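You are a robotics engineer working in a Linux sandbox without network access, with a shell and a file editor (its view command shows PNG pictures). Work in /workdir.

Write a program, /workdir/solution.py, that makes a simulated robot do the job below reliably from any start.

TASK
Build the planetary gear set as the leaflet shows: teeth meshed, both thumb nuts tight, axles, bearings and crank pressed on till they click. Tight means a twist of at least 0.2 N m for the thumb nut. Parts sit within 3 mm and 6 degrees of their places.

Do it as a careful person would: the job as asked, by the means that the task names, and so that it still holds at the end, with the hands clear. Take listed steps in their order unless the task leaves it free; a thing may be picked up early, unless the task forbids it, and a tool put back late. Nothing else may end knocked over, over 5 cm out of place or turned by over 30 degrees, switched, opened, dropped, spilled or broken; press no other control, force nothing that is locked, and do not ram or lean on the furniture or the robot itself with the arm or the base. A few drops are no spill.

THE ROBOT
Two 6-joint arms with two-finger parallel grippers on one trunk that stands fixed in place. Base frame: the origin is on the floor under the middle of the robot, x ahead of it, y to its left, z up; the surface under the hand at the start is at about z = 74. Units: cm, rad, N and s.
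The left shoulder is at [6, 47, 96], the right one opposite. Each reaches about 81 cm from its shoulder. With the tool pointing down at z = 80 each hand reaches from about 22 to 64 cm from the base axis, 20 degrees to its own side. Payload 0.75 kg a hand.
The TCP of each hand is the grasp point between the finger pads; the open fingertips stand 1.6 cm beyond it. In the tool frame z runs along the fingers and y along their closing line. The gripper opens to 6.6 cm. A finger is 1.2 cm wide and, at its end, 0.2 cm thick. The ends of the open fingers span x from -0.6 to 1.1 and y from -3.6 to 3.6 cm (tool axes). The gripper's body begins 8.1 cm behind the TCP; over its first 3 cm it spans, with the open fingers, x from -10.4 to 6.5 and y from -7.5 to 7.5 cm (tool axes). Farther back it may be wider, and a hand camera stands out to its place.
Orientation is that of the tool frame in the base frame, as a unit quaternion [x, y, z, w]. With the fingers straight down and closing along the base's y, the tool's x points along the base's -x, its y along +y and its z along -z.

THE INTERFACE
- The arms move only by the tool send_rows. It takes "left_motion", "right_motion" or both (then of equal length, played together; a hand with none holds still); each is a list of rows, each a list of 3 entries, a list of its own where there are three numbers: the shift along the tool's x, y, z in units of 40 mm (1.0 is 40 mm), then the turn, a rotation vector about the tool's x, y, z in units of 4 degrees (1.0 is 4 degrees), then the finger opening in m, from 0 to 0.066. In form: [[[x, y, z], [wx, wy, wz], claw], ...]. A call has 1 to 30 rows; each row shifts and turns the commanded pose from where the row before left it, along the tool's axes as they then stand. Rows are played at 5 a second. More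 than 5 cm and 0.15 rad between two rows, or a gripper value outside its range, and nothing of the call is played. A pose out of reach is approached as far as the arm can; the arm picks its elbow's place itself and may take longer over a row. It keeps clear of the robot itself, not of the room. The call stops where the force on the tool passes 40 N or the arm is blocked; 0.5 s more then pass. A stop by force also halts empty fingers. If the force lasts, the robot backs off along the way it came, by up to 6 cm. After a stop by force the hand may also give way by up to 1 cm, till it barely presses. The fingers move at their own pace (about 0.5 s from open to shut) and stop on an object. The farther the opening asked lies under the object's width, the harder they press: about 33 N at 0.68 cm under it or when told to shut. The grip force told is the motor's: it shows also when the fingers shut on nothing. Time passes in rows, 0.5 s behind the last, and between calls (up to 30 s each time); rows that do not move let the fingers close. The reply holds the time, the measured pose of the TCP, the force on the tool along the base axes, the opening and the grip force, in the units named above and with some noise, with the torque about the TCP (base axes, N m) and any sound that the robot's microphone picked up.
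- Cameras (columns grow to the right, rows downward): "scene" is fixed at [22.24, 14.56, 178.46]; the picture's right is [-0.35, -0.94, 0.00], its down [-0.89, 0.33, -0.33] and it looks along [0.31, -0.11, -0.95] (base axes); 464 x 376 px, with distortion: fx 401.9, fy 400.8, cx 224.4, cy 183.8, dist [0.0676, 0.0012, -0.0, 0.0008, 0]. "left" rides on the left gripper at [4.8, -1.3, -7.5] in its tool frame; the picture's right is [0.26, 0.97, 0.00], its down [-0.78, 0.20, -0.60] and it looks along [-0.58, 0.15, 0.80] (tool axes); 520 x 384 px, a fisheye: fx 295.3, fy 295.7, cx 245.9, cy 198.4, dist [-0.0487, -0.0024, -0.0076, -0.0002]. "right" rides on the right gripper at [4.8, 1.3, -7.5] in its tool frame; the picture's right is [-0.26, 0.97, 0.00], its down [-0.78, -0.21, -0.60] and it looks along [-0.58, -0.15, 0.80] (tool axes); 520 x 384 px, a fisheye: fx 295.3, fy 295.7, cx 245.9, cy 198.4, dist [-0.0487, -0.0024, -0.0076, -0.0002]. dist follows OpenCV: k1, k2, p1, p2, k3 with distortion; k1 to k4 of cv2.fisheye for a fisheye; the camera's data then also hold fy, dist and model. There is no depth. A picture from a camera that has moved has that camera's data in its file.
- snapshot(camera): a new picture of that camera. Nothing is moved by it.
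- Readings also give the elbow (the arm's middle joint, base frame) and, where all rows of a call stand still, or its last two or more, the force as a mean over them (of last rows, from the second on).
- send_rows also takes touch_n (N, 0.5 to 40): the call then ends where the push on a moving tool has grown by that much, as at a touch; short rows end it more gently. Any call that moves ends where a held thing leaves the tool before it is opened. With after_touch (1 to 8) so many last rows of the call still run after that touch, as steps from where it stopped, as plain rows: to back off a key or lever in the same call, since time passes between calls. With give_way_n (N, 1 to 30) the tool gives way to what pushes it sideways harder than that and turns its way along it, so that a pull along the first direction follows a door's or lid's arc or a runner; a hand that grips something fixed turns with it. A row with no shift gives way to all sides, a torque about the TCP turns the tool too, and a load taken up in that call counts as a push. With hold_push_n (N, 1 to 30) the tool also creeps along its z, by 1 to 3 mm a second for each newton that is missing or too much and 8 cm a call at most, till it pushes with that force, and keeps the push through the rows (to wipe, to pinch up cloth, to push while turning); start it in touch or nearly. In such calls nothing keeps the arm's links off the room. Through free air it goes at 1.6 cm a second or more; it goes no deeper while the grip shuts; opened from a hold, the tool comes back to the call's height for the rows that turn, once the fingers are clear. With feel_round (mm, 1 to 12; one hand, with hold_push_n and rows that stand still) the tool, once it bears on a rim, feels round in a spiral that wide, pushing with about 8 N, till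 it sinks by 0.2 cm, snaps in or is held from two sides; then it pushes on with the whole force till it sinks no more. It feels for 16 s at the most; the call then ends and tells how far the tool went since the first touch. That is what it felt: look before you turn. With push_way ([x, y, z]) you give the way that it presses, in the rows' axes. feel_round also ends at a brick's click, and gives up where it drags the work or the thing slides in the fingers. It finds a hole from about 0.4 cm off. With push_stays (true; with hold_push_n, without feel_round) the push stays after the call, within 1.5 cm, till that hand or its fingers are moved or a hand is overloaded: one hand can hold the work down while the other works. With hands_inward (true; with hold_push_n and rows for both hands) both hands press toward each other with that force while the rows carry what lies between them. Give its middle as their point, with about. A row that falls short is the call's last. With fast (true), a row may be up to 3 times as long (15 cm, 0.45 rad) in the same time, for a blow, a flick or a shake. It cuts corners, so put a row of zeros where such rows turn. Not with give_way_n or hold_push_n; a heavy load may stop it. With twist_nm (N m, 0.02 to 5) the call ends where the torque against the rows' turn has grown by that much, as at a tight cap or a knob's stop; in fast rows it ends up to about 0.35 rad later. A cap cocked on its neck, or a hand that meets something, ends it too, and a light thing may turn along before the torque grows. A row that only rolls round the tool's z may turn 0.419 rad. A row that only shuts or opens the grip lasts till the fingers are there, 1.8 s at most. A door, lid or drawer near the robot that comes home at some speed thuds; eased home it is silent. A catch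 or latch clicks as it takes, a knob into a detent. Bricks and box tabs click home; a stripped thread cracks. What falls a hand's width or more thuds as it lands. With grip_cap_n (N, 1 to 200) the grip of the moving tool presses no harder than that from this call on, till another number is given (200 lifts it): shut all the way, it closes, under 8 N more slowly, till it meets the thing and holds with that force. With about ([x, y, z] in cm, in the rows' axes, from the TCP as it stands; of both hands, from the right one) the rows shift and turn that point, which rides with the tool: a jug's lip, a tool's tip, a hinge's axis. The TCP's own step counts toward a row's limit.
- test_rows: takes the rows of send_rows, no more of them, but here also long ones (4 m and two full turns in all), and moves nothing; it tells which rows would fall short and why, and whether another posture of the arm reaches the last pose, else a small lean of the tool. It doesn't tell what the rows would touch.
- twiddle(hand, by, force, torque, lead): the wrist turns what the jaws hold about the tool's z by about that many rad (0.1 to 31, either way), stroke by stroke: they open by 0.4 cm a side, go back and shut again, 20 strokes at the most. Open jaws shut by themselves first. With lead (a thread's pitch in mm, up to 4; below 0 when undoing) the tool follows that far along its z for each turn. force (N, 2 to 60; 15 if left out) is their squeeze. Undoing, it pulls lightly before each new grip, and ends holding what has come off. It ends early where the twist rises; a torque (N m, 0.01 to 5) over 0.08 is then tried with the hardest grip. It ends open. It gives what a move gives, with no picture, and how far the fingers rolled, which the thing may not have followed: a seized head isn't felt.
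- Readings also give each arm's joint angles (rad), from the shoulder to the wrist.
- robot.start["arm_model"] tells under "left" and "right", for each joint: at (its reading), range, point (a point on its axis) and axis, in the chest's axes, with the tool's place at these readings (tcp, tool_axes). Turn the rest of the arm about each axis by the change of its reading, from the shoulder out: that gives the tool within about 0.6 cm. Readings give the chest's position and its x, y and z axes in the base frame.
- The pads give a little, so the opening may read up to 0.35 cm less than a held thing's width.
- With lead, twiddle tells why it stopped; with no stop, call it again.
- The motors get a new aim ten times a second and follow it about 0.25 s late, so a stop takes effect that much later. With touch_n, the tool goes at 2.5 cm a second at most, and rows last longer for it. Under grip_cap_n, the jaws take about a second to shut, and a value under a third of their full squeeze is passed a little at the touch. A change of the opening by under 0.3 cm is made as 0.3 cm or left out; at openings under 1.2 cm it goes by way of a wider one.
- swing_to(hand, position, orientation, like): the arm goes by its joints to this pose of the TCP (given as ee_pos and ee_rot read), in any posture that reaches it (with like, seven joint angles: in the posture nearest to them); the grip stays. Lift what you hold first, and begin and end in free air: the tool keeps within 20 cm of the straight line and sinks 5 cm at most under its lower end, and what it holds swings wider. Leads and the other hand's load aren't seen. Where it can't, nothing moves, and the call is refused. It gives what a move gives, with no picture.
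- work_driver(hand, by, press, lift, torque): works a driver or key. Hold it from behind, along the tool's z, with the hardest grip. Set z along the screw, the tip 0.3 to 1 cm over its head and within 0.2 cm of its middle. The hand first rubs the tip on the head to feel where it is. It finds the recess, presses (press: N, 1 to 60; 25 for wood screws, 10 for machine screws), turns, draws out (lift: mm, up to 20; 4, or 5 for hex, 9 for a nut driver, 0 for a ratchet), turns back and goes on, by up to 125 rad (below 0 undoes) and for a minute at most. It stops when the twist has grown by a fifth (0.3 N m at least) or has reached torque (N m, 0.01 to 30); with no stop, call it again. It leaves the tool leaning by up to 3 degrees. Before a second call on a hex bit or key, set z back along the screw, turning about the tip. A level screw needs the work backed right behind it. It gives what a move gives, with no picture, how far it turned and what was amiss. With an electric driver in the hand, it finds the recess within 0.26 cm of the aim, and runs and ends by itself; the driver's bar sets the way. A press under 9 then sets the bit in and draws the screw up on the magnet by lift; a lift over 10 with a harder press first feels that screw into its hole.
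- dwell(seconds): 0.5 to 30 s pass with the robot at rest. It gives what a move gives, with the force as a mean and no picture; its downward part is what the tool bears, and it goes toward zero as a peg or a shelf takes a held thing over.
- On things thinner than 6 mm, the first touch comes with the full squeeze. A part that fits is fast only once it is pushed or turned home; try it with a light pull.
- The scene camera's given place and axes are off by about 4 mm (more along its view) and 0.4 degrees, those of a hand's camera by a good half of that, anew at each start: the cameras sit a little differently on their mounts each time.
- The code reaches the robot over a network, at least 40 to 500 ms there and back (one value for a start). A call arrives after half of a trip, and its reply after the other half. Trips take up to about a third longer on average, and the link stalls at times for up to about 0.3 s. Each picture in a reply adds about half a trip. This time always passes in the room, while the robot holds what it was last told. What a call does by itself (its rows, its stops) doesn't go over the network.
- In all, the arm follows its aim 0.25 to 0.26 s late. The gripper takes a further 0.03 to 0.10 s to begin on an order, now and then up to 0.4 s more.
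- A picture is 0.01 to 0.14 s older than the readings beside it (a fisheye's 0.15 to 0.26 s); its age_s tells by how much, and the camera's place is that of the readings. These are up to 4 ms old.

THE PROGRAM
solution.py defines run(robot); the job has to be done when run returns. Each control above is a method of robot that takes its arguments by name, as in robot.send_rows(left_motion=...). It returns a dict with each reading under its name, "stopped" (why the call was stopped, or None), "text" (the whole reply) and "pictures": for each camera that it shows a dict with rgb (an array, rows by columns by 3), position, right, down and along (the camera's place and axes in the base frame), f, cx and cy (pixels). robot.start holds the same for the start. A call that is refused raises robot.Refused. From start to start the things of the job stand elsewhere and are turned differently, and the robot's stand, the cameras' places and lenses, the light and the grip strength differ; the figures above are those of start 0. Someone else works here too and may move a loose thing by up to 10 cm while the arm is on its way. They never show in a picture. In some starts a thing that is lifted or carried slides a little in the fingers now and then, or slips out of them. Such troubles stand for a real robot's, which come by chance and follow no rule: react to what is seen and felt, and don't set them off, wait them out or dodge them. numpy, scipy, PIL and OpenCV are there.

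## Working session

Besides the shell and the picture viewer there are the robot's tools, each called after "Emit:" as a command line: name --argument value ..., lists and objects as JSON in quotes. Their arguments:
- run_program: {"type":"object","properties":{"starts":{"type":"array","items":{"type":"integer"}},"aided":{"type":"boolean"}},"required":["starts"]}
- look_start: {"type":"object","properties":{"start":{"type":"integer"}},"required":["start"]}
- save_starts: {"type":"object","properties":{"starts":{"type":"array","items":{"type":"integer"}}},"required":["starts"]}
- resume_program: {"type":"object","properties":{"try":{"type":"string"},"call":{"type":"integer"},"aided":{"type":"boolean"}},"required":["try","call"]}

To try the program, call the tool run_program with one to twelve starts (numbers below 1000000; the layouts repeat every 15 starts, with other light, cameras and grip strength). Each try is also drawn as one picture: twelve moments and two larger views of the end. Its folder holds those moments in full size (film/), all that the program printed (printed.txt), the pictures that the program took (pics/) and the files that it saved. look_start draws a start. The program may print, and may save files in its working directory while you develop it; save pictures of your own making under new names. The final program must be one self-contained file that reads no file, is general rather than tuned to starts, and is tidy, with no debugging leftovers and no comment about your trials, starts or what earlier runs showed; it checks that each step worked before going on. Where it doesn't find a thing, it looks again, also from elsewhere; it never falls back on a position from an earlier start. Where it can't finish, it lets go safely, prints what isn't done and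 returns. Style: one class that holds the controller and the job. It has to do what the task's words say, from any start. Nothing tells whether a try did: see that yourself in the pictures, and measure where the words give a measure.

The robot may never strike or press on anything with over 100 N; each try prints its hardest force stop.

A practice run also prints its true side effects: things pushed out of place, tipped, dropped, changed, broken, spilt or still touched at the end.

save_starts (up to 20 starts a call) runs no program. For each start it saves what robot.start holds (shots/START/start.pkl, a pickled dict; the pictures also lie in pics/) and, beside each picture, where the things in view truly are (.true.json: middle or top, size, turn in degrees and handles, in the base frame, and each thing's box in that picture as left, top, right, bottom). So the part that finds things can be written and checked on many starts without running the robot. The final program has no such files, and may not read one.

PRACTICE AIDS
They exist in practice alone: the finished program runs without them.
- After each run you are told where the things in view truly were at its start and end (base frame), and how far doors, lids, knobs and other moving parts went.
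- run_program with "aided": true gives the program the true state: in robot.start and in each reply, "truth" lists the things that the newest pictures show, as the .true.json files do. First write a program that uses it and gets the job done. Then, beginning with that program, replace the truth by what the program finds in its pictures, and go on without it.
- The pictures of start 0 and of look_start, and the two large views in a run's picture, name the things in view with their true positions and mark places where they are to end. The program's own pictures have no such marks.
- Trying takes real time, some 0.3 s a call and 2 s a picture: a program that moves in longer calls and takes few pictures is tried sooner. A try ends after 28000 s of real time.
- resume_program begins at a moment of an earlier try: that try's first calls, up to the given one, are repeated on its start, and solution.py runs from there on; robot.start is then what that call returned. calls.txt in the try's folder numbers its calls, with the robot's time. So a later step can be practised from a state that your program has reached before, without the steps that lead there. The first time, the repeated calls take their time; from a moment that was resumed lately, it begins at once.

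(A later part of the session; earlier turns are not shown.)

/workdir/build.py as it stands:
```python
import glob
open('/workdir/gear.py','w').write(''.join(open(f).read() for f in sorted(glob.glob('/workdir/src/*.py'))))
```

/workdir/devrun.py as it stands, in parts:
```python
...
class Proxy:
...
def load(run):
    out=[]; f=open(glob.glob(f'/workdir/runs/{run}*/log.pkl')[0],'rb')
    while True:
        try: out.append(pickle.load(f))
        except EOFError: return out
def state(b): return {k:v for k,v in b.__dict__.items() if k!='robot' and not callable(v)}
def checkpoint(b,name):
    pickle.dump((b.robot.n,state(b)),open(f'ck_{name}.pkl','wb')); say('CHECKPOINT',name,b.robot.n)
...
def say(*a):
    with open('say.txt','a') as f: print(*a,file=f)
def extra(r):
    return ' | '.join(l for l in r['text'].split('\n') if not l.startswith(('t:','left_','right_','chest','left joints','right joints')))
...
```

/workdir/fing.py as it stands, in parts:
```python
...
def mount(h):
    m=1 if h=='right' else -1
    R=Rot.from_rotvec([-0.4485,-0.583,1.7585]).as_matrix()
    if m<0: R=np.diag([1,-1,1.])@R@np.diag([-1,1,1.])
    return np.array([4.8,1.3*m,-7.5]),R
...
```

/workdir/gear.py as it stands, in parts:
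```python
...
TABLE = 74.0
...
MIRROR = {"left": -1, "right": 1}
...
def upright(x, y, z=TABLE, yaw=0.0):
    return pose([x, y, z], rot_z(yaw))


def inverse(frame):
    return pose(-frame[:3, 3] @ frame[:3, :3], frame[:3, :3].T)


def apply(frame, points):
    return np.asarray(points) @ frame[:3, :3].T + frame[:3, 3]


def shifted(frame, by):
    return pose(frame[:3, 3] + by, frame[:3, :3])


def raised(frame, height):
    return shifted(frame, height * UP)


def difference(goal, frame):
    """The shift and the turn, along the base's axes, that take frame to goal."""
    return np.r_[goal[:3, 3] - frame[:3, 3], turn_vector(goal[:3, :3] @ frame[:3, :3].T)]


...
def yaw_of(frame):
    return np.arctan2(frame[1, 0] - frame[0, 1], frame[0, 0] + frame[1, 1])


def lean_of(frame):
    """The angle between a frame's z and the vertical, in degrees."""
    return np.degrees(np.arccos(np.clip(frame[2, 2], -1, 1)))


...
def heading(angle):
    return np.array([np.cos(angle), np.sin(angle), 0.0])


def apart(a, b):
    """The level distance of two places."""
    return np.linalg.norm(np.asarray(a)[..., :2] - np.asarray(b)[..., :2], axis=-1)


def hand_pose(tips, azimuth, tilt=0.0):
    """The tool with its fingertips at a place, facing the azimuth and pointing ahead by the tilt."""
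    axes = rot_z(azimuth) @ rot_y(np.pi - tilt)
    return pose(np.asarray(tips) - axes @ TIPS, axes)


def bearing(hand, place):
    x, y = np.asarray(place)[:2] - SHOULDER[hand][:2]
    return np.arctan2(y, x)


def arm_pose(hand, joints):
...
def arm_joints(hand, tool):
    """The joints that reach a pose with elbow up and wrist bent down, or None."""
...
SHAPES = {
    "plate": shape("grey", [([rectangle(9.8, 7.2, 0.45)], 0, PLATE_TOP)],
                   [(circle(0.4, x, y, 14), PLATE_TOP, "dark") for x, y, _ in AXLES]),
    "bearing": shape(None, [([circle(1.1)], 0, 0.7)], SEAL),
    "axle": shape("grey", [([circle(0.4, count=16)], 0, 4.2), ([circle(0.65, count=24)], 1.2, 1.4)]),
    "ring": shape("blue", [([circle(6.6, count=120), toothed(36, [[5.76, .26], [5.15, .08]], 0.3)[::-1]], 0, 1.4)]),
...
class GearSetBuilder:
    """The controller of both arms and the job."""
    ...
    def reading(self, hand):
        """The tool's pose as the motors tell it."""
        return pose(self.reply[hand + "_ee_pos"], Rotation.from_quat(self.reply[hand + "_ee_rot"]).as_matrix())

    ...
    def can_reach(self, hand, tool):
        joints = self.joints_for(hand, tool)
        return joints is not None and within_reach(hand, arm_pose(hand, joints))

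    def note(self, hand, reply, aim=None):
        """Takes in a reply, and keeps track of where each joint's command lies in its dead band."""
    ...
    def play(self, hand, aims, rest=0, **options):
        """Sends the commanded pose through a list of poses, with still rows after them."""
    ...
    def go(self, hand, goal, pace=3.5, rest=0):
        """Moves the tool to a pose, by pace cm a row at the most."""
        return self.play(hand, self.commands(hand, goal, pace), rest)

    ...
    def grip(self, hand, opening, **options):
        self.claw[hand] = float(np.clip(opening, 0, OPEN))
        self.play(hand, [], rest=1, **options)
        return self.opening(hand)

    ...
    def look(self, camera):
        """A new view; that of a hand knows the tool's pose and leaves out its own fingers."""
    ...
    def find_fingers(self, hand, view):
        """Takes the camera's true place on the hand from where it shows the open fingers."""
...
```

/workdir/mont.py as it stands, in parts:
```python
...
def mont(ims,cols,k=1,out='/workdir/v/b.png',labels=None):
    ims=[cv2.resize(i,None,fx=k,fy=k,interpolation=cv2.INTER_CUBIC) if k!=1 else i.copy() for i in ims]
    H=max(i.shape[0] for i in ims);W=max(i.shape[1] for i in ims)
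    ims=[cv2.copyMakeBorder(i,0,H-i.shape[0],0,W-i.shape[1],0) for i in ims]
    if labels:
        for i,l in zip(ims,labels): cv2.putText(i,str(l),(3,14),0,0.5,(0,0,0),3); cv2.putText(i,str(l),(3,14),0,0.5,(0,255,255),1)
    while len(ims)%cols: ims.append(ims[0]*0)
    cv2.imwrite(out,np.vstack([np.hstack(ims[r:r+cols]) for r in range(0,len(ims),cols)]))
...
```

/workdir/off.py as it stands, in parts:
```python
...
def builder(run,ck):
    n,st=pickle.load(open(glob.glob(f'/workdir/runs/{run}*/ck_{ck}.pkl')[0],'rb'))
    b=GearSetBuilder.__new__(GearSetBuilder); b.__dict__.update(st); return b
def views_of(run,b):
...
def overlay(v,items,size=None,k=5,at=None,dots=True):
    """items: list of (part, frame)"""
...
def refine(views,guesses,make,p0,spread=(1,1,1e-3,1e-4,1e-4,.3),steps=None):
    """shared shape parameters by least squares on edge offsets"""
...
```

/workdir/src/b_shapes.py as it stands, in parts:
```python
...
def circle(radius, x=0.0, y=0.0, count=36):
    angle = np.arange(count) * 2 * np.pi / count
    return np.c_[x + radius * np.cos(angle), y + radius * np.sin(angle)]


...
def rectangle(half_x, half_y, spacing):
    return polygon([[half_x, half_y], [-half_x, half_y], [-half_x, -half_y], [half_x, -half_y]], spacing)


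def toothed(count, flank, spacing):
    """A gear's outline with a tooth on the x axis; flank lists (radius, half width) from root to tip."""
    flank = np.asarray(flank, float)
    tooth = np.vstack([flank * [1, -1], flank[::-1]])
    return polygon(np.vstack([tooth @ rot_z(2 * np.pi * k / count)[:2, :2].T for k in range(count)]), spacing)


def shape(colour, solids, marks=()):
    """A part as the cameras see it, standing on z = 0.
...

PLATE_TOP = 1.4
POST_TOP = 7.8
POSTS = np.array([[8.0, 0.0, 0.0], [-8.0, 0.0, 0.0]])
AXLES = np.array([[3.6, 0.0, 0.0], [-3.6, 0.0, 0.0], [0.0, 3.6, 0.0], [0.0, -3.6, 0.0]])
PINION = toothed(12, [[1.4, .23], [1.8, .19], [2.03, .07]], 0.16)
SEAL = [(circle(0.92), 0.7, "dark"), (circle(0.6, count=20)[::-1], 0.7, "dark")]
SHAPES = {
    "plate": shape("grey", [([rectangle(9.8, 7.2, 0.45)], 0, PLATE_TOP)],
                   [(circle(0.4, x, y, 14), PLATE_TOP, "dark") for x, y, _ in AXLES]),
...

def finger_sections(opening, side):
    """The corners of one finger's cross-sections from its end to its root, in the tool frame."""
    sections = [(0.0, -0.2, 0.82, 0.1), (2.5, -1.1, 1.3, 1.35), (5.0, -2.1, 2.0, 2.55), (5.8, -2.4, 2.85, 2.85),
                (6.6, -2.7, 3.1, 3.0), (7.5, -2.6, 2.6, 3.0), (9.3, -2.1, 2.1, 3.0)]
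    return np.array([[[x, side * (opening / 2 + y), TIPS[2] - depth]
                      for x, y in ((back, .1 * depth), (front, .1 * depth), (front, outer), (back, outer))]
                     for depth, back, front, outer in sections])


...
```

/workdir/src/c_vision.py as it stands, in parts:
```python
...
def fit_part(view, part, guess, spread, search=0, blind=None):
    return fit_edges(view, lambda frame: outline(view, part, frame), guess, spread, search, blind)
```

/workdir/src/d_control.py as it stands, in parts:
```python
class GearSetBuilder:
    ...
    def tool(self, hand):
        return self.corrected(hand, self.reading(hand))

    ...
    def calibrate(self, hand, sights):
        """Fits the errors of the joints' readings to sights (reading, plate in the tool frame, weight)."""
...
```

View /workdir/v/b.png

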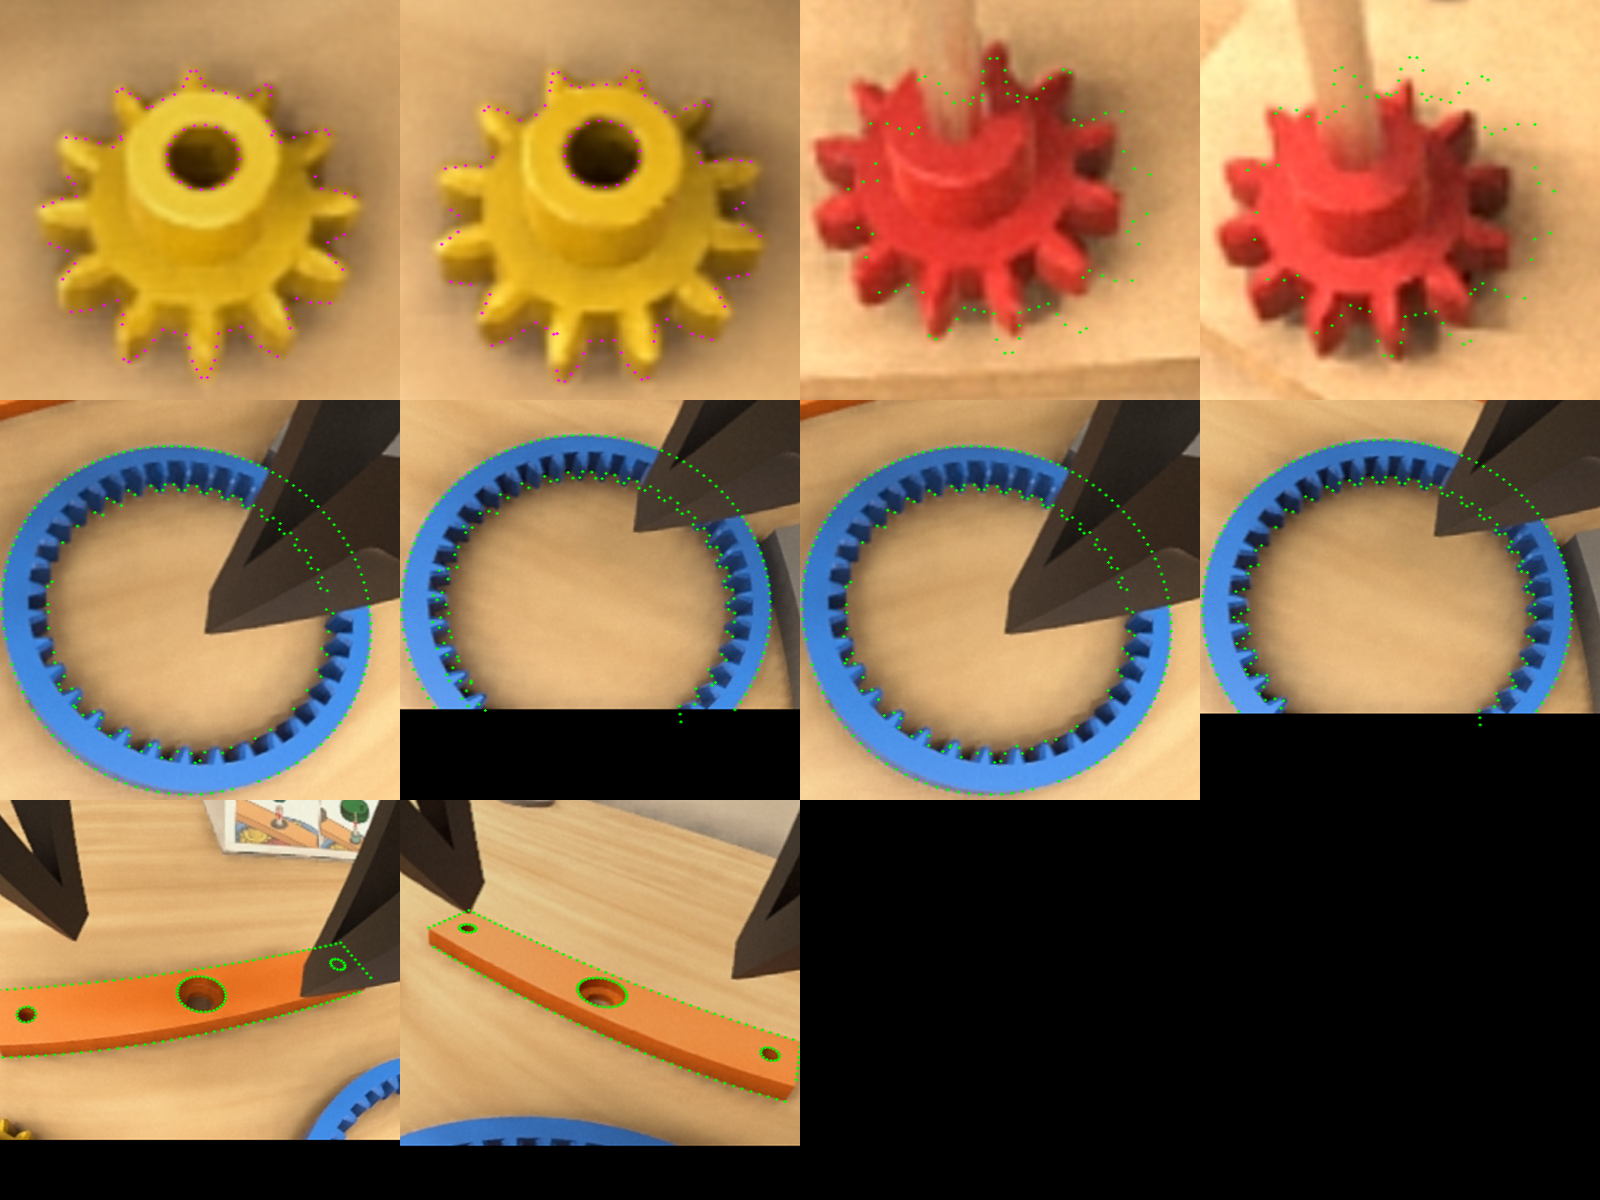

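```bash
cd /workdir && cat > dims2.py <<'EOF'
from off import *
b=builder('009','cal'); V=views_of('009',b); ims=[]
ring=shape('blue',[([circle(6.6,count=120),toothed(36,[[5.72,.27],[5.22,.03]],.3)[::-1]],0,1.4)])
bar=shape('orange',[([rectangle(9.4,1.6,.4)],0,1.0)],[(circle(.445,x,0,14),1.0,'dark') for x in (8,-8)]+[(circle(1.12),1.0,'dark')])
S=(1,1,1,.03,.03,.1)
for i in [1,2,4,5,6,7,9,13,15]:
    v=V[i](); f,s,n,_=fit_part(v,SHAPES['plate'],upright(58.7,-9.1,74,np.radians(-60)),S,15)
    o=[]
    for part,g in ((ring,upright(56.4,13.1,73.7,np.radians(-91.5)) if i<13 else upright(55.2,8.8,73.7,np.radians(-91.5))),(bar,upright(67.9,15.4,73.7,np.radians(-85)))):
        f2,s2,n2,_=fit_part(v,part,g,S,15); o.append((round(s2,2),n2,f2[:3,3].round(2),(inverse(f)@f2)[2,3].round(2)))
    print(i,round(s,2),n,f[:3,3],round(lean_of(f),2),o)
    if i in(2,): ims.append(overlay(v,[(SHAPES['plate'],f)],dots=False,size=60,at=apply(f,[0,-7.2,1])))
for i in (25,20,22):
    v=V[i](); f,s,n,_=fit_part(v,SHAPES['plate'],upright(58.5,-8.3,74,np.radians(-60)),S,15)
    ims.append(overlay(v,[(SHAPES['plate'],f)],size=50,at=apply(f,[9,-7.2,1])))
mont(ims,4)
EOF
python3 dims2.py
```

```text
1 0.98 183 [58.77 -9.15 74.03] 0.28 [(np.float64(0.82), 106, array([56.67, 12.95, 73.51]), np.float64(-0.47)), (np.float64(0.97), 129, array([68.13, 15.28, 73.67]), np.float64(-0.26))]
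2 0.93 176 [58.62 -9.21 74.03] 0.36 [(np.float64(0.79), 169, array([56.86, 13.26, 73.41]), np.float64(-0.74)), (np.float64(0.89), 17, array([69.26, 15.97, 73.  ]), np.float64(-1.12))]
4 0.99 205 [58.77 -9.19 74.03] 0.2 [(np.float64(0.85), 216, array([56.65, 12.93, 73.54]), np.float64(-0.45)), (np.float64(0.98), 149, array([68.15, 15.27, 73.63]), np.float64(-0.32))]
5 0.99 172 [58.79 -9.12 74.02] 0.26 [(np.float64(0.8), 43, array([57.55, 13.4 , 73.13]), np.float64(-0.87)), (np.float64(0.99), 79, array([68.18, 15.4 , 73.61]), np.float64(-0.34))]
6 0.98 182 [58.74 -9.11 74.02] 0.28 [(np.float64(0.85), 176, array([56.63, 12.98, 73.53]), np.float64(-0.45)), (np.float64(0.98), 118, array([68.06, 15.3 , 73.66]), np.float64(-0.27))]
7 0.86 110 [58.28 -8.82 74.1 ] 0.1 [(np.float64(0.86), 179, array([56.57, 12.9 , 73.45]), np.float64(-0.66)), (np.float64(0.96), 96, array([68.23, 15.26, 73.44]), np.float64(-0.65))]
9 0.86 178 [58.56 -9.1  74.01] 0.27 [(np.float64(0.91), 148, array([56.52, 12.84, 73.54]), np.float64(-0.38)), (np.float64(0.92), 105, array([67.98, 15.25, 73.64]), np.float64(-0.3))]
13 0.0 0 [58.7 -9.1 74. ] 0.0 [(np.float64(0.9), 181, array([55.3 ,  8.77, 73.51]), np.float64(-0.49)), (np.float64(1.0), 116, array([68.12, 15.38, 73.42]), np.float64(-0.58))]
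15 0.76 144 [58.54 -9.72 73.6 ] 1.03 [(np.float64(0.93), 202, array([55.33,  8.63, 73.44]), np.float64(0.06)), (np.float64(0.99), 134, array([68.06, 15.31, 73.53]), np.float64(0.01))]
```

View /workdir/v/b.png

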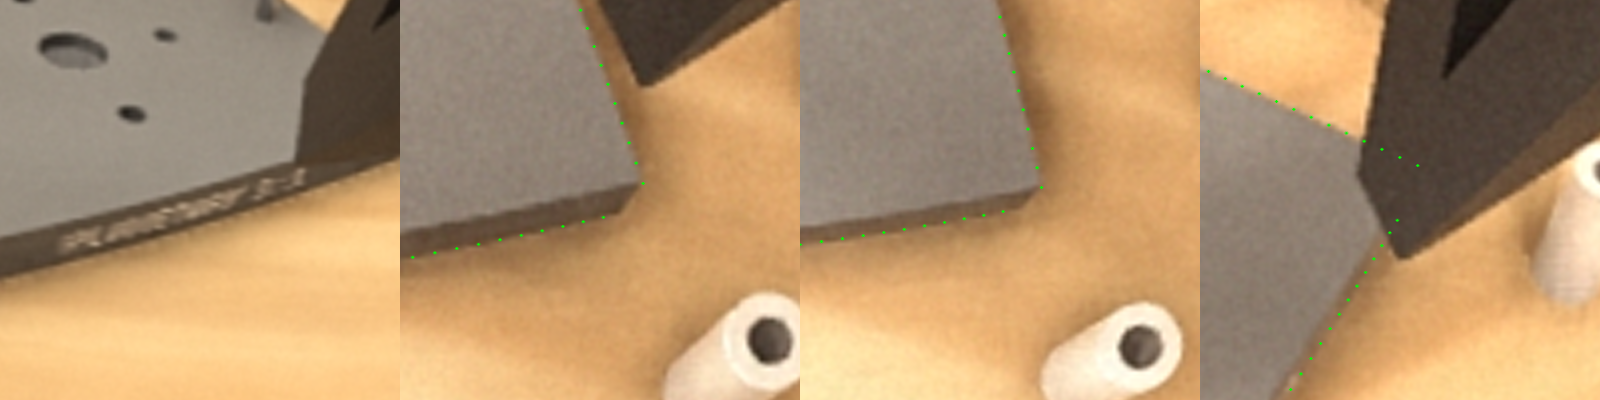

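```bash
cd /workdir && cat > ba.py <<'EOF'
from off import *
b=builder('009','cal'); V=views_of('009',b)
ring=shape('blue',[([circle(6.6,count=120),toothed(36,[[5.72,.27],[5.22,.03]],.3)[::-1]],0,1.4)])
bar=shape('orange',[([rectangle(9.4,1.6,.4)],0,1.0)],[(circle(.445,x,0,14),1.0,'dark') for x in (8,-8)]+[(circle(1.12),1.0,'dark')])
S=(1,1,1,.04,.04,.1); sights=[]
for i in range(1,19):
    v=V[i]()
    for k,(part,g) in enumerate(((SHAPES['plate'],upright(58.7,-9.1,74,np.radians(-60))),(ring,upright(56.6,12.95,73.5,np.radians(-91.5)) if i<13 else upright(55.3,8.8,73.5,np.radians(-91.5))),(bar,upright(68.1,15.3,73.6,np.radians(-85))))):
        f,s,n,I=fit_part(v,part,g,S,15)
        if s>0.8 and n>90: sights.append((i,k if not(k==1 and i>=13) else 3,v['reading'],inverse(v['tool'])@f,I))
print(len(sights))
def lever(q):
    # level distances of the weight from joints 2,3,5
    a=q[1]+0.197; c=q[1]+q[2]; e=arm_pose('left',q)[:3,2]; t=np.hypot(e[0],e[1])
    return np.array([0,np.sin(a)*1.0+np.sin(c)*.6,np.sin(c),0,t,0])
for mode in ('plain','flex'):
    def res(x):
        out=[x[:6]/[.02,.02,.02,.06,.04,.08],x[6:9]/.4,x[21:22]/1,x[22:28]/(.03 if mode=='flex' else 1e-5)]
        for i,k,r,seen,I in sights:
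            q=arm_joints('left',r); tool=shifted(arm_pose('left',q+x[:6]+x[22:28]*lever(q)),x[6:9])
            d=difference(tool@seen,upright(x[9+3*k],x[10+3*k],74+(x[21] if k==0 else 0),x[11+3*k]))
            C=np.linalg.inv(I+1e-6*np.eye(6))+np.diag([.07]*3+[.004]*3)**2
            out.append(np.linalg.solve(np.linalg.cholesky(C),d))
        return np.concatenate(out)
    x0=np.zeros(28); x0[:6]=b.joint_error['left']; x0[9:21]=[58.7,-9,-1.05,56.5,13,-1.6,68,15.3,-1.48,55.3,8.8,-1.6]
    f=least_squares(res,x0,loss='soft_l1',f_scale=2); x=f.x
    print(mode,np.sqrt(np.mean(f.fun[16:]**2)),x[:6]*1000,x[6:9],'feet',x[21],'flex',x[22:]*1000,x[9:21])
    if mode=='flex':
      for i,k,r,seen,I in sights:
        q=arm_joints('left',r); tool=shifted(arm_pose('left',q+x[:6]+x[22:28]*lever(q)),x[6:9])
        print(i,k,difference(tool@seen,upright(x[9+3*k],x[10+3*k],74+(x[21] if k==0 else 0),x[11+3*k]))*[10,10,10,1e3,1e3,1e3],q)
EOF
python3 ba.py
```

```text
35
plain 1.0167522636556685 [ -5.48   4.46   0.84   7.23  -8.75 -52.28] [0.   0.   0.36] feet 0.47040413417738747 flex [-0. -0. -0.  0. -0. -0.] [58.93 -8.86 -1.04 56.66 13.18 -1.59 68.19 15.69 -1.48 55.45  8.93 -1.59]
flex 1.0064947526449353 [ -5.14  10.95  -7.15   7.27  -9.52 -52.56] [0.   0.   0.42] feet 0.46296689511148853 flex [-0.   -3.51  7.77 -0.   -0.93  0.  ] [58.92 -8.9  -1.04 56.66 13.14 -1.59 68.19 15.65 -1.48 55.44  8.91 -1.59]
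1 0 [ 0.52 -0.27  0.53 -3.37  5.41 -1.89] [ 0.81  0.8   0.85 -0.01  1.13  0.  ]
1 1 [ 0.31  0.25 -0.41 -1.99 -8.39  4.98] [ 0.81  0.8   0.85 -0.01  1.13  0.  ]
1 2 [-0.79 -0.57  1.22 -1.84 26.7  -1.2 ] [ 0.81  0.8   0.85 -0.01  1.13  0.  ]
2 0 [-0.98 -0.54  1.04  2.15  3.34  3.21] [ 1.15  0.95  0.74 -0.53  1.19  1.2 ]
3 0 [ -1.3   -5.62  -2.94  -9.75 -13.55   9.01] [ 0.48  0.96  0.76  0.53  1.18 -1.12]
3 1 [  0.16  -0.93  -0.08 -10.47  30.72 -16.4 ] [ 0.48  0.96  0.76  0.53  1.18 -1.12]
4 0 [ 0.69 -0.14  0.37 -1.78  3.51 -0.12] [ 0.81  0.78  0.74 -0.01  1.44  0.04]
4 1 [ 0.15  0.42  0.2  -4.35  3.32  1.31] [ 0.81  0.78  0.74 -0.01  1.44  0.04]
4 2 [-0.5  -0.19  1.1  -3.94 17.48 -1.61] [ 0.81  0.78  0.74 -0.01  1.44  0.04]
5 0 [ 0.57 -0.27  0.63 -3.04  6.08 -0.19] [ 0.82  0.95  0.74 -0.02  0.95  0.07]
6 0 [ 0.36  0.34  0.54 -2.53  5.21 -0.58] [ 0.82  0.91  0.76 -0.01  1.23  0.06]
6 1 [-0.01  0.67  0.23  1.34 -2.74 -1.45] [ 0.82  0.91  0.76 -0.01  1.23  0.06]
6 2 [-1.32 -0.26  1.48 -9.66 23.34 -9.27] [ 0.82  0.91  0.76 -0.01  1.23  0.06]
7 0 [-3.16  3.34  1.    0.73  2.07 -2.72] [ 0.69  0.63  1.44 -0.01  1.07  0.06]
7 1 [ 0.55 -0.07 -0.81 -4.   -8.11 -1.89] [ 0.69  0.63  1.44 -0.01  1.07  0.06]
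7 2 [  1.9   -0.49  -1.07  -5.8    7.93 -12.14] [ 0.69  0.63  1.44 -0.01  1.07  0.06]
8 1 [ 0.18  1.22 -0.7   1.12 -7.57  0.28] [ 0.71  0.66  1.41 -0.01  1.08  0.88]
8 2 [ 0.02  0.33 -0.26 -0.22 15.29 -0.51] [ 0.71  0.66  1.41 -0.01  1.08  0.88]
9 0 [-0.3   0.62 -0.1  -2.97 -2.13 -1.04] [ 0.66  0.58  1.42 -0.01  1.13 -0.78]
9 1 [-0.06 -0.57  0.   -5.33 -8.21 -1.31] [ 0.66  0.58  1.42 -0.01  1.13 -0.78]
9 2 [-0.96 -0.5   0.97 -1.51 18.62  0.03] [ 0.66  0.58  1.42 -0.01  1.13 -0.78]
10 1 [ 0.96 -0.69 -0.37 -3.42 -5.17  0.64] [ 0.56  0.46  1.77 -0.01  0.92  0.06]
10 2 [-0.74 -0.3   0.84  9.28 22.16 17.4 ] [ 0.56  0.46  1.77 -0.01  0.92  0.06]
12 0 [-0.01  0.47 -0.55 -6.28  1.22 -2.31] [ 0.51  0.39  1.76 -0.    0.98 -0.79]
12 1 [  1.18  -2.22  -1.42 -10.23  -5.54   0.1 ] [ 0.51  0.39  1.76 -0.    0.98 -0.79]
13 3 [ 0.01  0.43  0.16 -1.39  0.61 -2.8 ] [ 0.59  1.01  0.74 -0.01  1.35  0.06]
13 2 [ 0.2   0.21 -0.68 -6.64 11.46 -8.53] [ 0.59  1.01  0.74 -0.01  1.35  0.06]
14 3 [ -0.43   1.28   0.32 -10.54   2.21  -3.12] [ 0.65  0.97  0.78 -0.09  1.31  0.93]
14 2 [-0.5   0.93 -0.62  2.1  14.43  3.6 ] [ 0.65  0.97  0.78 -0.09  1.31  0.93]
15 3 [  0.28  -1.08  -0.63 -12.39  -4.93   1.46] [ 0.52  0.89  0.84  0.08  1.33 -0.83]
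15 2 [-0.38 -0.48  0.2   2.01  6.23  1.19] [ 0.52  0.89  0.84  0.08  1.33 -0.83]
16 2 [-0.29  0.26  0.01  1.22 16.44  1.58] [ 0.47  1.01  0.76 -0.01  0.99  0.07]
17 2 [-0.72  0.43  0.16 -1.85 15.72 -1.07] [ 0.71  1.02  0.81 -0.63  1.04  1.35]
18 3 [-0.05 -2.66 -1.66 -6.31  5.97  3.46] [ 0.23  0.96  0.81  0.49  1.14 -1.15]
18 2 [-0.06 -0.28 -0.17  1.75  0.53 -0.2 ] [ 0.23  0.96  0.81  0.49  1.14 -1.15]
```

```bash
cd /workdir && sed -i 's/^PLATE_TOP = 1.4/PLATE_TOP = 1.8/; s/\[(\[rectangle(9.8, 7.2, 0.45)\], 0, PLATE_TOP)\]/[([rectangle(9.8, 7.2, 0.45)], 0.4, PLATE_TOP)]/' src/b_shapes.py && python3 build.py && cat > dims.py <<'EOF'
from off import *
b=builder('009','cal'); V=views_of('009',b); ims=[]
for h,idx in (('left',(1,2,4,5,6)),('right',range(20,26))):
    s=[]
    for i in idx:
        v=V[i](); f,sh,n,_=fit_part(v,SHAPES['plate'],upright(58.6,-8.7,73.6,np.radians(-60)),(1,1,1,.04,.04,.1),20); s.append((v['reading'],inverse(v['tool'])@f)); print(round(sh,2),n,end='; ')
    print(b.calibrate(h,s)[1],b.joint_error[h]*1000,b.place_error[h])
pickle.dump((0,state(b)),open('runs/009_start0/ck_cal2.pkl','wb'))
def do(name,idx,xy,z,make,p0,yaw=0,spread=(1,1,.02,.005,.005,.3)):
    vs=[V[i]() for i in idx]; p,fr,rs=refine(vs,[upright(*xy,z,np.radians(yaw))]*len(vs),make,p0,spread)
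    print(name,np.round(p,3).tolist(),rs,[(f[:3,3]-[*xy,z]).round(2).tolist() for f in fr],[round(float(np.degrees(yaw_of(f))),1) for f in fr])
    ims.extend(overlay(v,[(make(p),f)],k=6) for v,f in list(zip(vs,fr))[:2 if name in('sun','axle') else 1])
do('planet',[7,8,9],(44.9,14.8),74,lambda p:shape('yellow',[([toothed(12,[[p[6],p[0]],[1.8,p[1]],[p[5],.04]],.16)],0,p[2]),([circle(p[3])],p[2],2.6)],[(circle(p[4],count=20),2.6,'dark')]),[.2,.15,1.2,.9,.43,2.04,1.42],-82)
do('sun',[26,27,37,38],(64.1,-28.3),74.8,lambda p:shape('red',[([toothed(12,[[1.42,p[0]],[1.8,p[1]],[2.0,.05]],.16)],p[3],p[2]),([circle(.9)],p[2],2.9)]),[.2,.17,2.1,1.1],-69)
do('sleeve',[28,29,30],(54.2,-23.7),74,lambda p:shape('white',[([circle(p[0])],0,p[1])],[(circle(p[2],count=20),p[1],'dark')]),[.9,3.4,.45])
do('collar',[34,35,36],(52.6,-39.9),74,lambda p:shape('green',[([circle(p[0])],0,p[1])],[(circle(p[2],count=20),p[1],'dark')]),[.8,1.1,.43])
do('nut',[43,44,45],(47.2,-24.4),74,lambda p:shape('dark',[([circle(p[0])],0,p[1])],[(circle(p[2],count=20)[::-1],p[3],'dark')]),[1.4,1.0,.6,1.0])
do('crank',[46,47,48],(48,-45.5),74,lambda p:shape('green',[([circle(p[0],count=60)],0,p[1])]),[2.6,1.6])
do('knob',[49,50,51],(44.2,-38.6),74,lambda p:shape('purple',[([circle(p[0])],0,1.2),([circle(p[1])],p[2],p[3]),([circle(.55)],p[3],p[3]+.25)]),[.65,.75,1.5,2.2])
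do('bearing',[26,27,37,39,41],(64.7,-34.6),76.2,lambda p:shape(None,[([circle(1.1)],0,.7)],[(circle(p[0]),.7,'dark'),(circle(p[1],count=20)[::-1],.7,'dark')]),[.92,.6])
v=V[37](); ims.append(overlay(v,[(SHAPES['axle'],upright(68.6,-30.4,74.2))],size=33,k=6,dots=False))
v=V[34](); ims.append(overlay(v,[(SHAPES['axle'],upright(67.6,-34.4,74.2))],size=50,k=6,dots=False))
v=V[28](); ims.append(overlay(v,[(SHAPES['axle'],upright(66,-27,76.2))],size=66,k=6,dots=False))
mont(ims,4)
EOF
python3 dims.py
```

```text
0.98 183; 0.93 176; 0.99 205; 0.99 172; 0.98 181; 0.4140010001091121 [  0.01  -2.38   4.12   5.67  -7.17 -58.57] [ 0.  -0.  -0.1]
0.87 163; 0.74 130; 0.71 127; 0.95 171; 0.87 165; 0.94 166; 0.961073214575664 [  0.51   3.11  -7.39  15.87  18.79 -83.83] [ 0.  0. -0.]
planet [0.186, 0.123, 1.097, 0.881, 0.418, 1.974, 1.45] [0.23 0.26 0.21] [[0.03, -0.12, -0.06], [-0.01, -0.08, -0.06], [0.02, -0.16, -0.04]] [-82.8, -82.8, -82.9]
sun [0.237, 0.154, 1.871, 0.996] [0.25 0.29 0.24 0.31] [[-0.36, 0.06, -0.03], [-0.32, 0.02, -0.05], [-0.39, 0.07, -0.02], [-0.29, 0.03, -0.06]] [-69.4, -69.4, -69.3, -69.0]
sleeve [0.905, 3.268, 0.441] [0.2  0.22 0.17] [[-0.19, 0.53, 0.0], [-0.22, 0.63, 0.02], [-0.26, 0.48, -0.0]] [-18.4, 9.3, -18.5]
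collar [0.773, 1.039, 0.415] [0.15 0.14 0.16] [[-0.03, 0.39, 0.0], [0.01, 0.44, 0.0], [-0.14, 0.37, 0.0]] [73.7, 9.3, 2.4]
nut [1.413, 0.83, 0.655, 0.812] [0.27 0.26 0.2 ] [[0.01, 0.37, -0.01], [-0.05, 0.56, 0.02], [-0.1, 0.15, 0.01]] [25.2, 3.0, 22.7]
crank [2.637, 1.305] [0.23 0.41 0.26] [[0.29, -0.2, -0.01], [0.35, -0.12, 0.02], [0.18, -0.2, 0.0]] [-43.5, -3.5, -4.4]
knob [0.685, 0.768, 1.545, 2.41] [0.12 0.17 0.17] [[0.02, 0.34, 0.01], [0.08, 0.41, 0.02], [-0.09, 0.34, 0.02]] [-65.1, 24.3, -1.3]
bearing [0.945, 0.599] [0.29 0.26 0.27 0.25 0.29] [[-0.32, 0.46, 0.01], [-0.31, 0.47, 0.0], [-0.37, 0.47, 0.0], [-0.35, 0.43, 0.01], [-0.33, 0.45, 0.0]] [-33.5, -18.0, -7.4, 42.0, -10.4]
```

View /workdir/v/b.png

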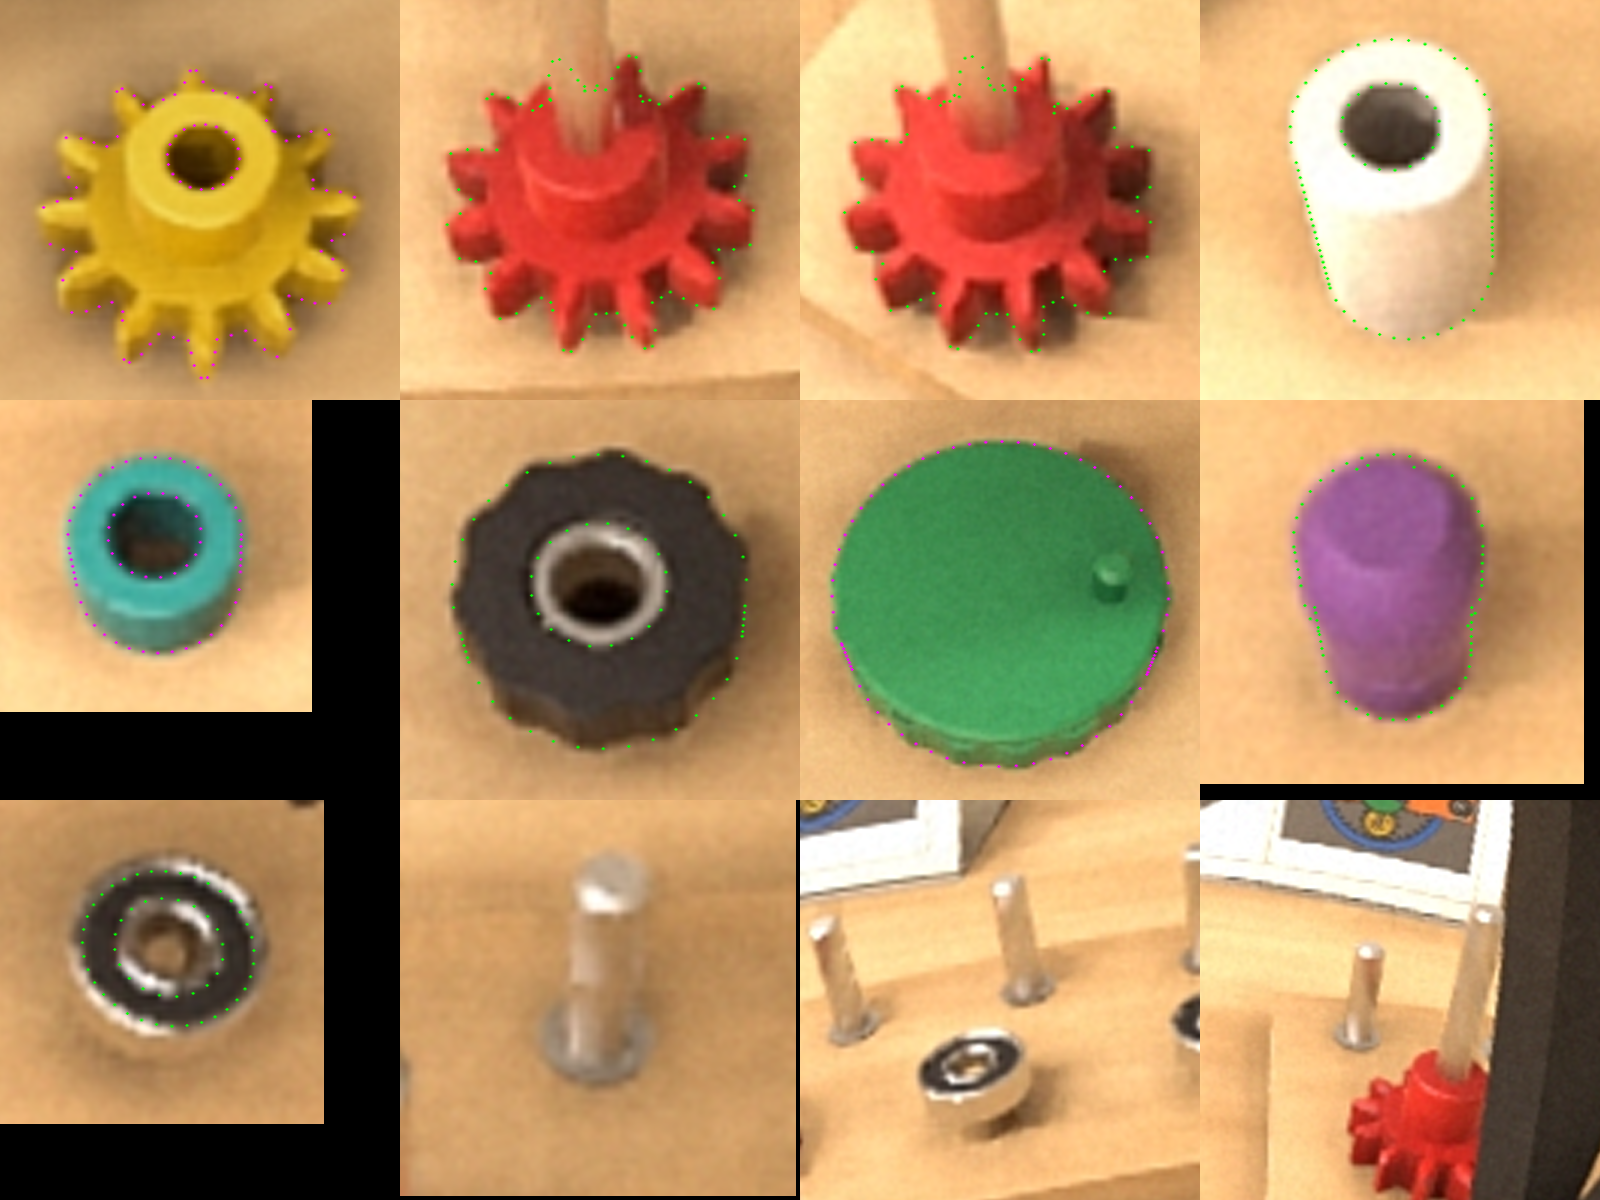

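```bash
cd /workdir && python3 - <<'EOF'
import re
s=open('src/b_shapes.py').read()
a=s.index('PINION ='); z=s.index('def finger_sections')
s=s[:a]+'''PINION = toothed(12, [[1.44, .21], [1.8, .14], [2.0, .04]], 0.16)
SEAL = [(circle(0.94), 0.7, "dark"), (circle(0.6, count=20)[::-1], 0.7, "dark")]
SHAPES = {
    "plate": shape("grey", [([rectangle(9.8, 7.2, 0.45)], 0.4, PLATE_TOP)],
                   [(circle(0.4, x, y, 14), PLATE_TOP, "dark") for x, y, _ in AXLES]),
    "bearing": shape(None, [([circle(1.1)], 0, 0.7)], SEAL),
    "axle": shape("grey", [([circle(0.4, count=16)], 0, 4.2), ([circle(0.65, count=24)], 1.3, 1.45)]),
    "ring": shape("blue", [([circle(6.6, count=120), toothed(36, [[5.72, .27], [5.2, .03]], 0.3)[::-1]], 0, 1.4)]),
    "planet": shape("yellow", [([PINION], 0, 1.1), ([circle(0.89)], 1.1, 2.6)],
                    [(circle(0.42, count=20), 2.6, "dark")]),
    "sun": shape("red", [([PINION], 1.0, 1.9), ([circle(0.9)], 1.9, 2.9)]),
    "sleeve": shape("white", [([circle(0.9)], 0.08, 3.36)], [(circle(0.44, count=20), 3.36, "dark")]),
    "bridge": shape("orange", [([rectangle(9.4, 1.6, 0.4)], 0, 1.0)],
                    [(circle(0.445, x, 0, 14), 1.0, "dark") for x, _, _ in POSTS]),
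    "nut": shape("dark", [([circle(1.41)], 0, 0.84)], [(circle(0.655, count=20)[::-1], 0.82, "dark")]),
    "collar": shape("green", [([circle(0.78)], 0, 1.05)], [(circle(0.42, count=20), 1.05, "dark")]),
    "crank": shape("green", [([circle(2.63, count=60)], 0, 1.3)]),
    "knob": shape("purple", [([circle(0.68)], 0, 1.55), ([circle(0.77)], 1.55, 2.4), ([circle(0.55)], 2.4, 2.65)]),
}


'''+s[z:]
open('src/b_shapes.py','w').write(s)
EOF
python3 build.py; python3 - <<'EOF'
import json,numpy as np,glob
from gear import *
np.set_printoptions(precision=2,suppress=True,linewidth=200)
R=[]
for s in range(15):
    T={}
    for f in glob.glob(f'/workdir/shots/{s if s!=5 else 20}/pics/*.true.json'):
        for t in json.load(open(f))['things']: T[(t['name'],tuple(t['centre']))]=t
    ax=[t for t in T.values() if t['name']=='planet axle']
    if len(ax)<4: continue
    P=np.array([t['centre'] for t in ax]); P=P[np.argsort(-P[:,1])]; d=P[-1]-P[0]; yaw=np.arctan2(d[1],d[0]); F=upright(*P.mean(0)[:2],0,yaw)
    r=np.r_[np.linalg.norm(d)/3,np.concatenate([apply(inverse(F),[t['centre'] for t in T.values() if t['name']==n][0])[:2] for n in('sun gear','ball bearing')])]
    R.append(r)
print(np.array(R).mean(0),np.array(R).std(0),len(R))
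from off import *
b=builder('009','cal2'); V=views_of('009',b)
for i in (26,27,37,39,41):
    v=V[i](); S=(1,1,.02,.005,.005,.3)
    a=fit_part(v,SHAPES['bearing'],upright(64.4,-34.15,76.2),S,10)[0]; c=fit_part(v,SHAPES['bearing'],upright(64.9,-38.4,76.2),S,20)[0]; su=fit_part(v,SHAPES['sun'],upright(63.8,-28.3,74.8,-1.21),S,10)[0]
    print(apart(a[:3,3],c[:3,3]),apart(a[:3,3],su[:3,3]),c[:3,3]-a[:3,3],su[:3,3]-a[:3,3])
import pickle
print([ (t['name'],t['centre'],t['yaw']) for t in json.load(open('/workdir/shots/2/pics/000_scene.true.json'))['things']])
EOF
```

```text
[ 4.2  -4.79 -4.61  1.2  -4.59] [0.02 0.04 0.04 0.03 0.03] 14
4.989354151521434 5.938331706758134 [ 0.53 -4.96  0.  ] [-0.67  5.9  -1.4 ]
4.963101876340071 5.873978180320734 [ 0.54 -4.93 -0.  ] [-0.64  5.84 -1.4 ]
4.987280104472477 5.949898607130851 [ 0.54 -4.96  0.  ] [-0.64  5.92 -1.39]
4.980065841136427 5.904465314190913 [ 0.52 -4.95 -0.  ] [-0.63  5.87 -1.4 ]
4.988395745280704 5.835262700366037 [ 0.51 -4.96 -0.  ] [-0.66  5.8  -1.41]
[('gear set base', [50.0, -13.8, 77.9], -110.0), ('planet gear', [37.4, 21.2, 75.3], -95.0), ('planet gear', [45.0, 30.6, 75.3], -100.0), ('planet gear', [47.0, 20.1, 75.3], -78.0), ('planet gear', [52.9, 29.1, 75.3], -85.0), ('ring gear', [49.7, 7.8, 74.7], -100.0), ('sun gear', [61.5, -37.0, 78.5], -102.0), ('bridge bar', [64.1, 15.4, 74.5], -81.0), ('spacer sleeve', [63.4, -18.9, 75.7], -90.0), ('spacer sleeve', [52.9, -38.1, 75.7], -95.0), ('shaft collar', [46.3, -31.9, 74.5], -112.0), ('planet axle', [66.3, -36.5, 76.3], -102.0), ('planet axle', [65.4, -40.6, 76.3], -102.0), ('planet axle', [64.6, -44.7, 76.3], -102.0), ('planet axle', [63.8, -48.8, 76.3], -102.0), ('ball bearing', [60.3, -42.9, 76.5], -102.0)]
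```

```bash
cd /workdir && python3 -c "
import cv2
im=cv2.imread('shots/2/pics/000_scene.png'); cv2.imwrite('v/a.png',cv2.resize(im,None,fx=2.5,fy=2.5,interpolation=cv2.INTER_CUBIC))"
```

```text
(no output)
```

View /workdir/v/a.png

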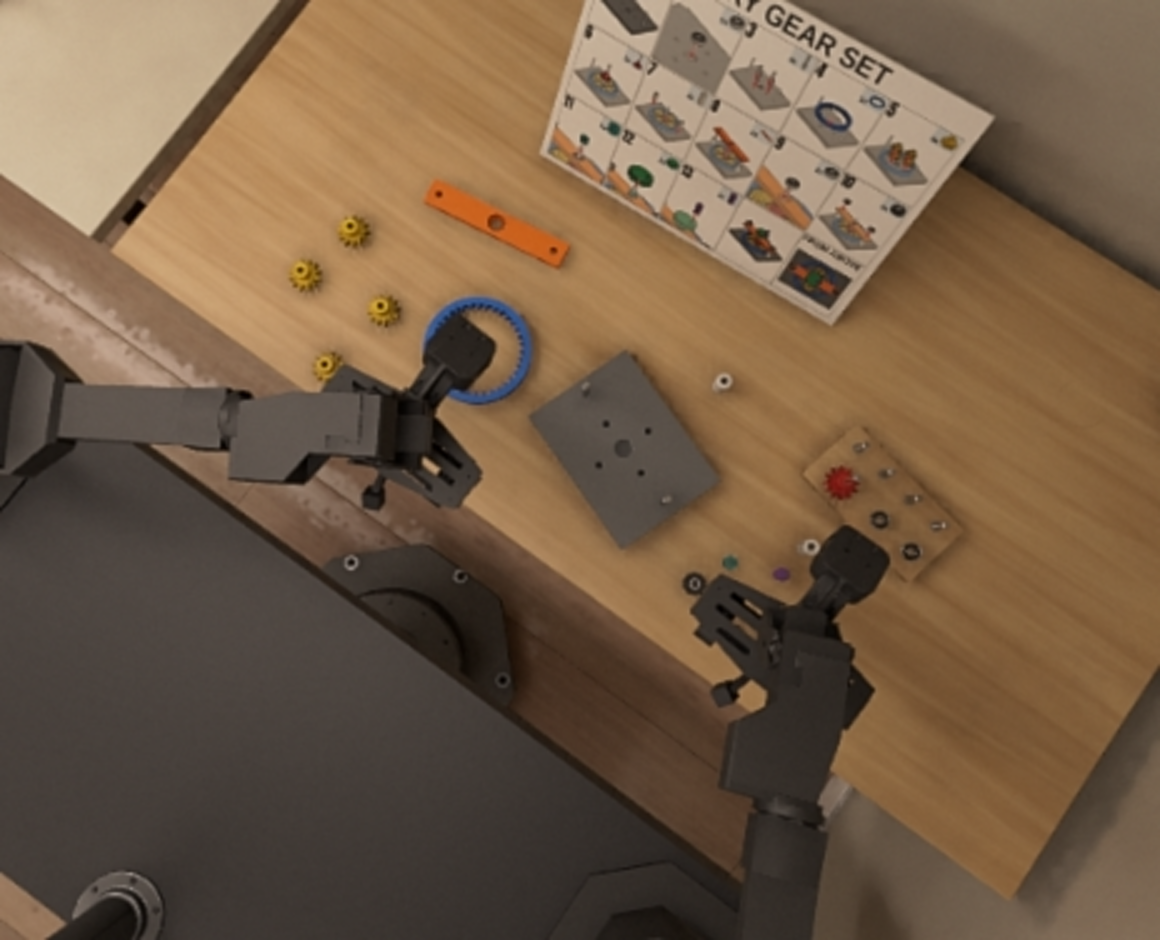

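```bash
cd /workdir && cat >> devrun.py <<'EOF'
def tr(T,name): return [t for t in T if t['name']==name]
def show(b,h,tag,ref=None):
    r=b.reply; t=b.tips(h); say(tag,'tips',t if ref is None else t-ref,'aim-meas',(b.aim[h]-b.reading(h))[:3,3],'F',np.array(r[h+'_force']),'T',r[h+'_ft_torque'],'w',r[h+'_gripper_width'],r[h+'_grip_force'],r['stopped'] or '',extra(r)[:300])
EOF
cat > solution.py <<'EOF'
import sys; sys.path.insert(0,'/workdir')
from gear import *
from devrun import *
def run(robot):
    b=GearSetBuilder(Proxy(robot)); T=robot.start['truth']
    tb=tr(T,'gear set base')[0]; plate=upright(*tb['centre'][:2],TABLE,np.radians(tb['yaw']))
    def viewpose(h,c,height,daz=0,tilt=0,back=0):
        az=bearing(h,c)+daz
        for t in np.radians(np.arange(tilt,50,3)):
            tips=np.r_[c[:2],height]-heading(az)*((height-c[2])*np.tan(t+0.35)+back)
            P=hand_pose(tips,az,t)
            if b.can_reach(h,P): return P
    for h in ('left','right'):
        m=MIRROR[h]
        b.go(h,hand_pose([46,-55*m,92],0)); say(h,'fingers',b.find_fingers(h,b.look(h)),(b.mount[h]-b.given_mount[h])[:3,3])
        sights=[]
        for height,daz,tilt,back in [(90,0,0,0),(86,0.5,0,2),(86,-0.5,0,2),(85,0,25,-3),(86,0,0,6)]:
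            P=viewpose(h,plate[:3,3],height,daz,tilt,back)
            b.go(h,P,rest=1); v=b.look(h)
            f,share,n,I=fit_part(v,SHAPES['plate'],plate,[1,1,1,.06,.06,.08],search=30); say(h,share.round(2),n,difference(f,plate))
            if share>0.6: sights.append((v['reading'],inverse(v['tool'])@f))
            pl,rms=b.calibrate(h,sights)
        say('cal',h,rms,b.joint_error[h]*1000,b.place_error[h],difference(pl,plate)); b.plate=pl
        if h=='left': b.go(h,hand_pose([35,40,100],0))
    checkpoint(b,'cal')
    h='right'; b.grip(h,0)
    for name,p in (('table',np.array([56,-29,74.])),('plate',apply(pl,[3,-3.5,1.8]))):
        az=bearing(h,p); b.go(h,hand_pose(np.r_[p[:2],85],az)); G=hand_pose(p+[0,0,1.5],az)
        b.go(h,G,rest=2); show(b,h,name,p)
        for k in range(4): b.go(h,G,pace=1.5,rest=1); show(b,h,' again',p)
        b.go(h,hand_pose(p-[0,0,1.],az),pace=.5,rest=2); show(b,h,' down',p)
        if name=='plate':
            for k in range(5):
                b.play(h,[raised(b.aim[h],-.5*(j+1)) for j in range(3)],rest=2); show(b,h,' deeper',p)
            b.play(h,[raised(b.aim[h],1.5*(j+1)) for j in range(5)],rest=2); show(b,h,' back',p)
            for F in (10,25):
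                r=b.robot.send_rows(right_motion=[[[0,0,0],[0,0,0],0]]*12,hold_push_n=F); b.note(h,r); show(b,h,' hold',p)
                b.play(h,[],rest=3); show(b,h,' still',p)
        b.go(h,hand_pose(np.r_[p[:2],85],az),rest=2); show(b,h,' up',p)
EOF
```

```text
(no output)
```

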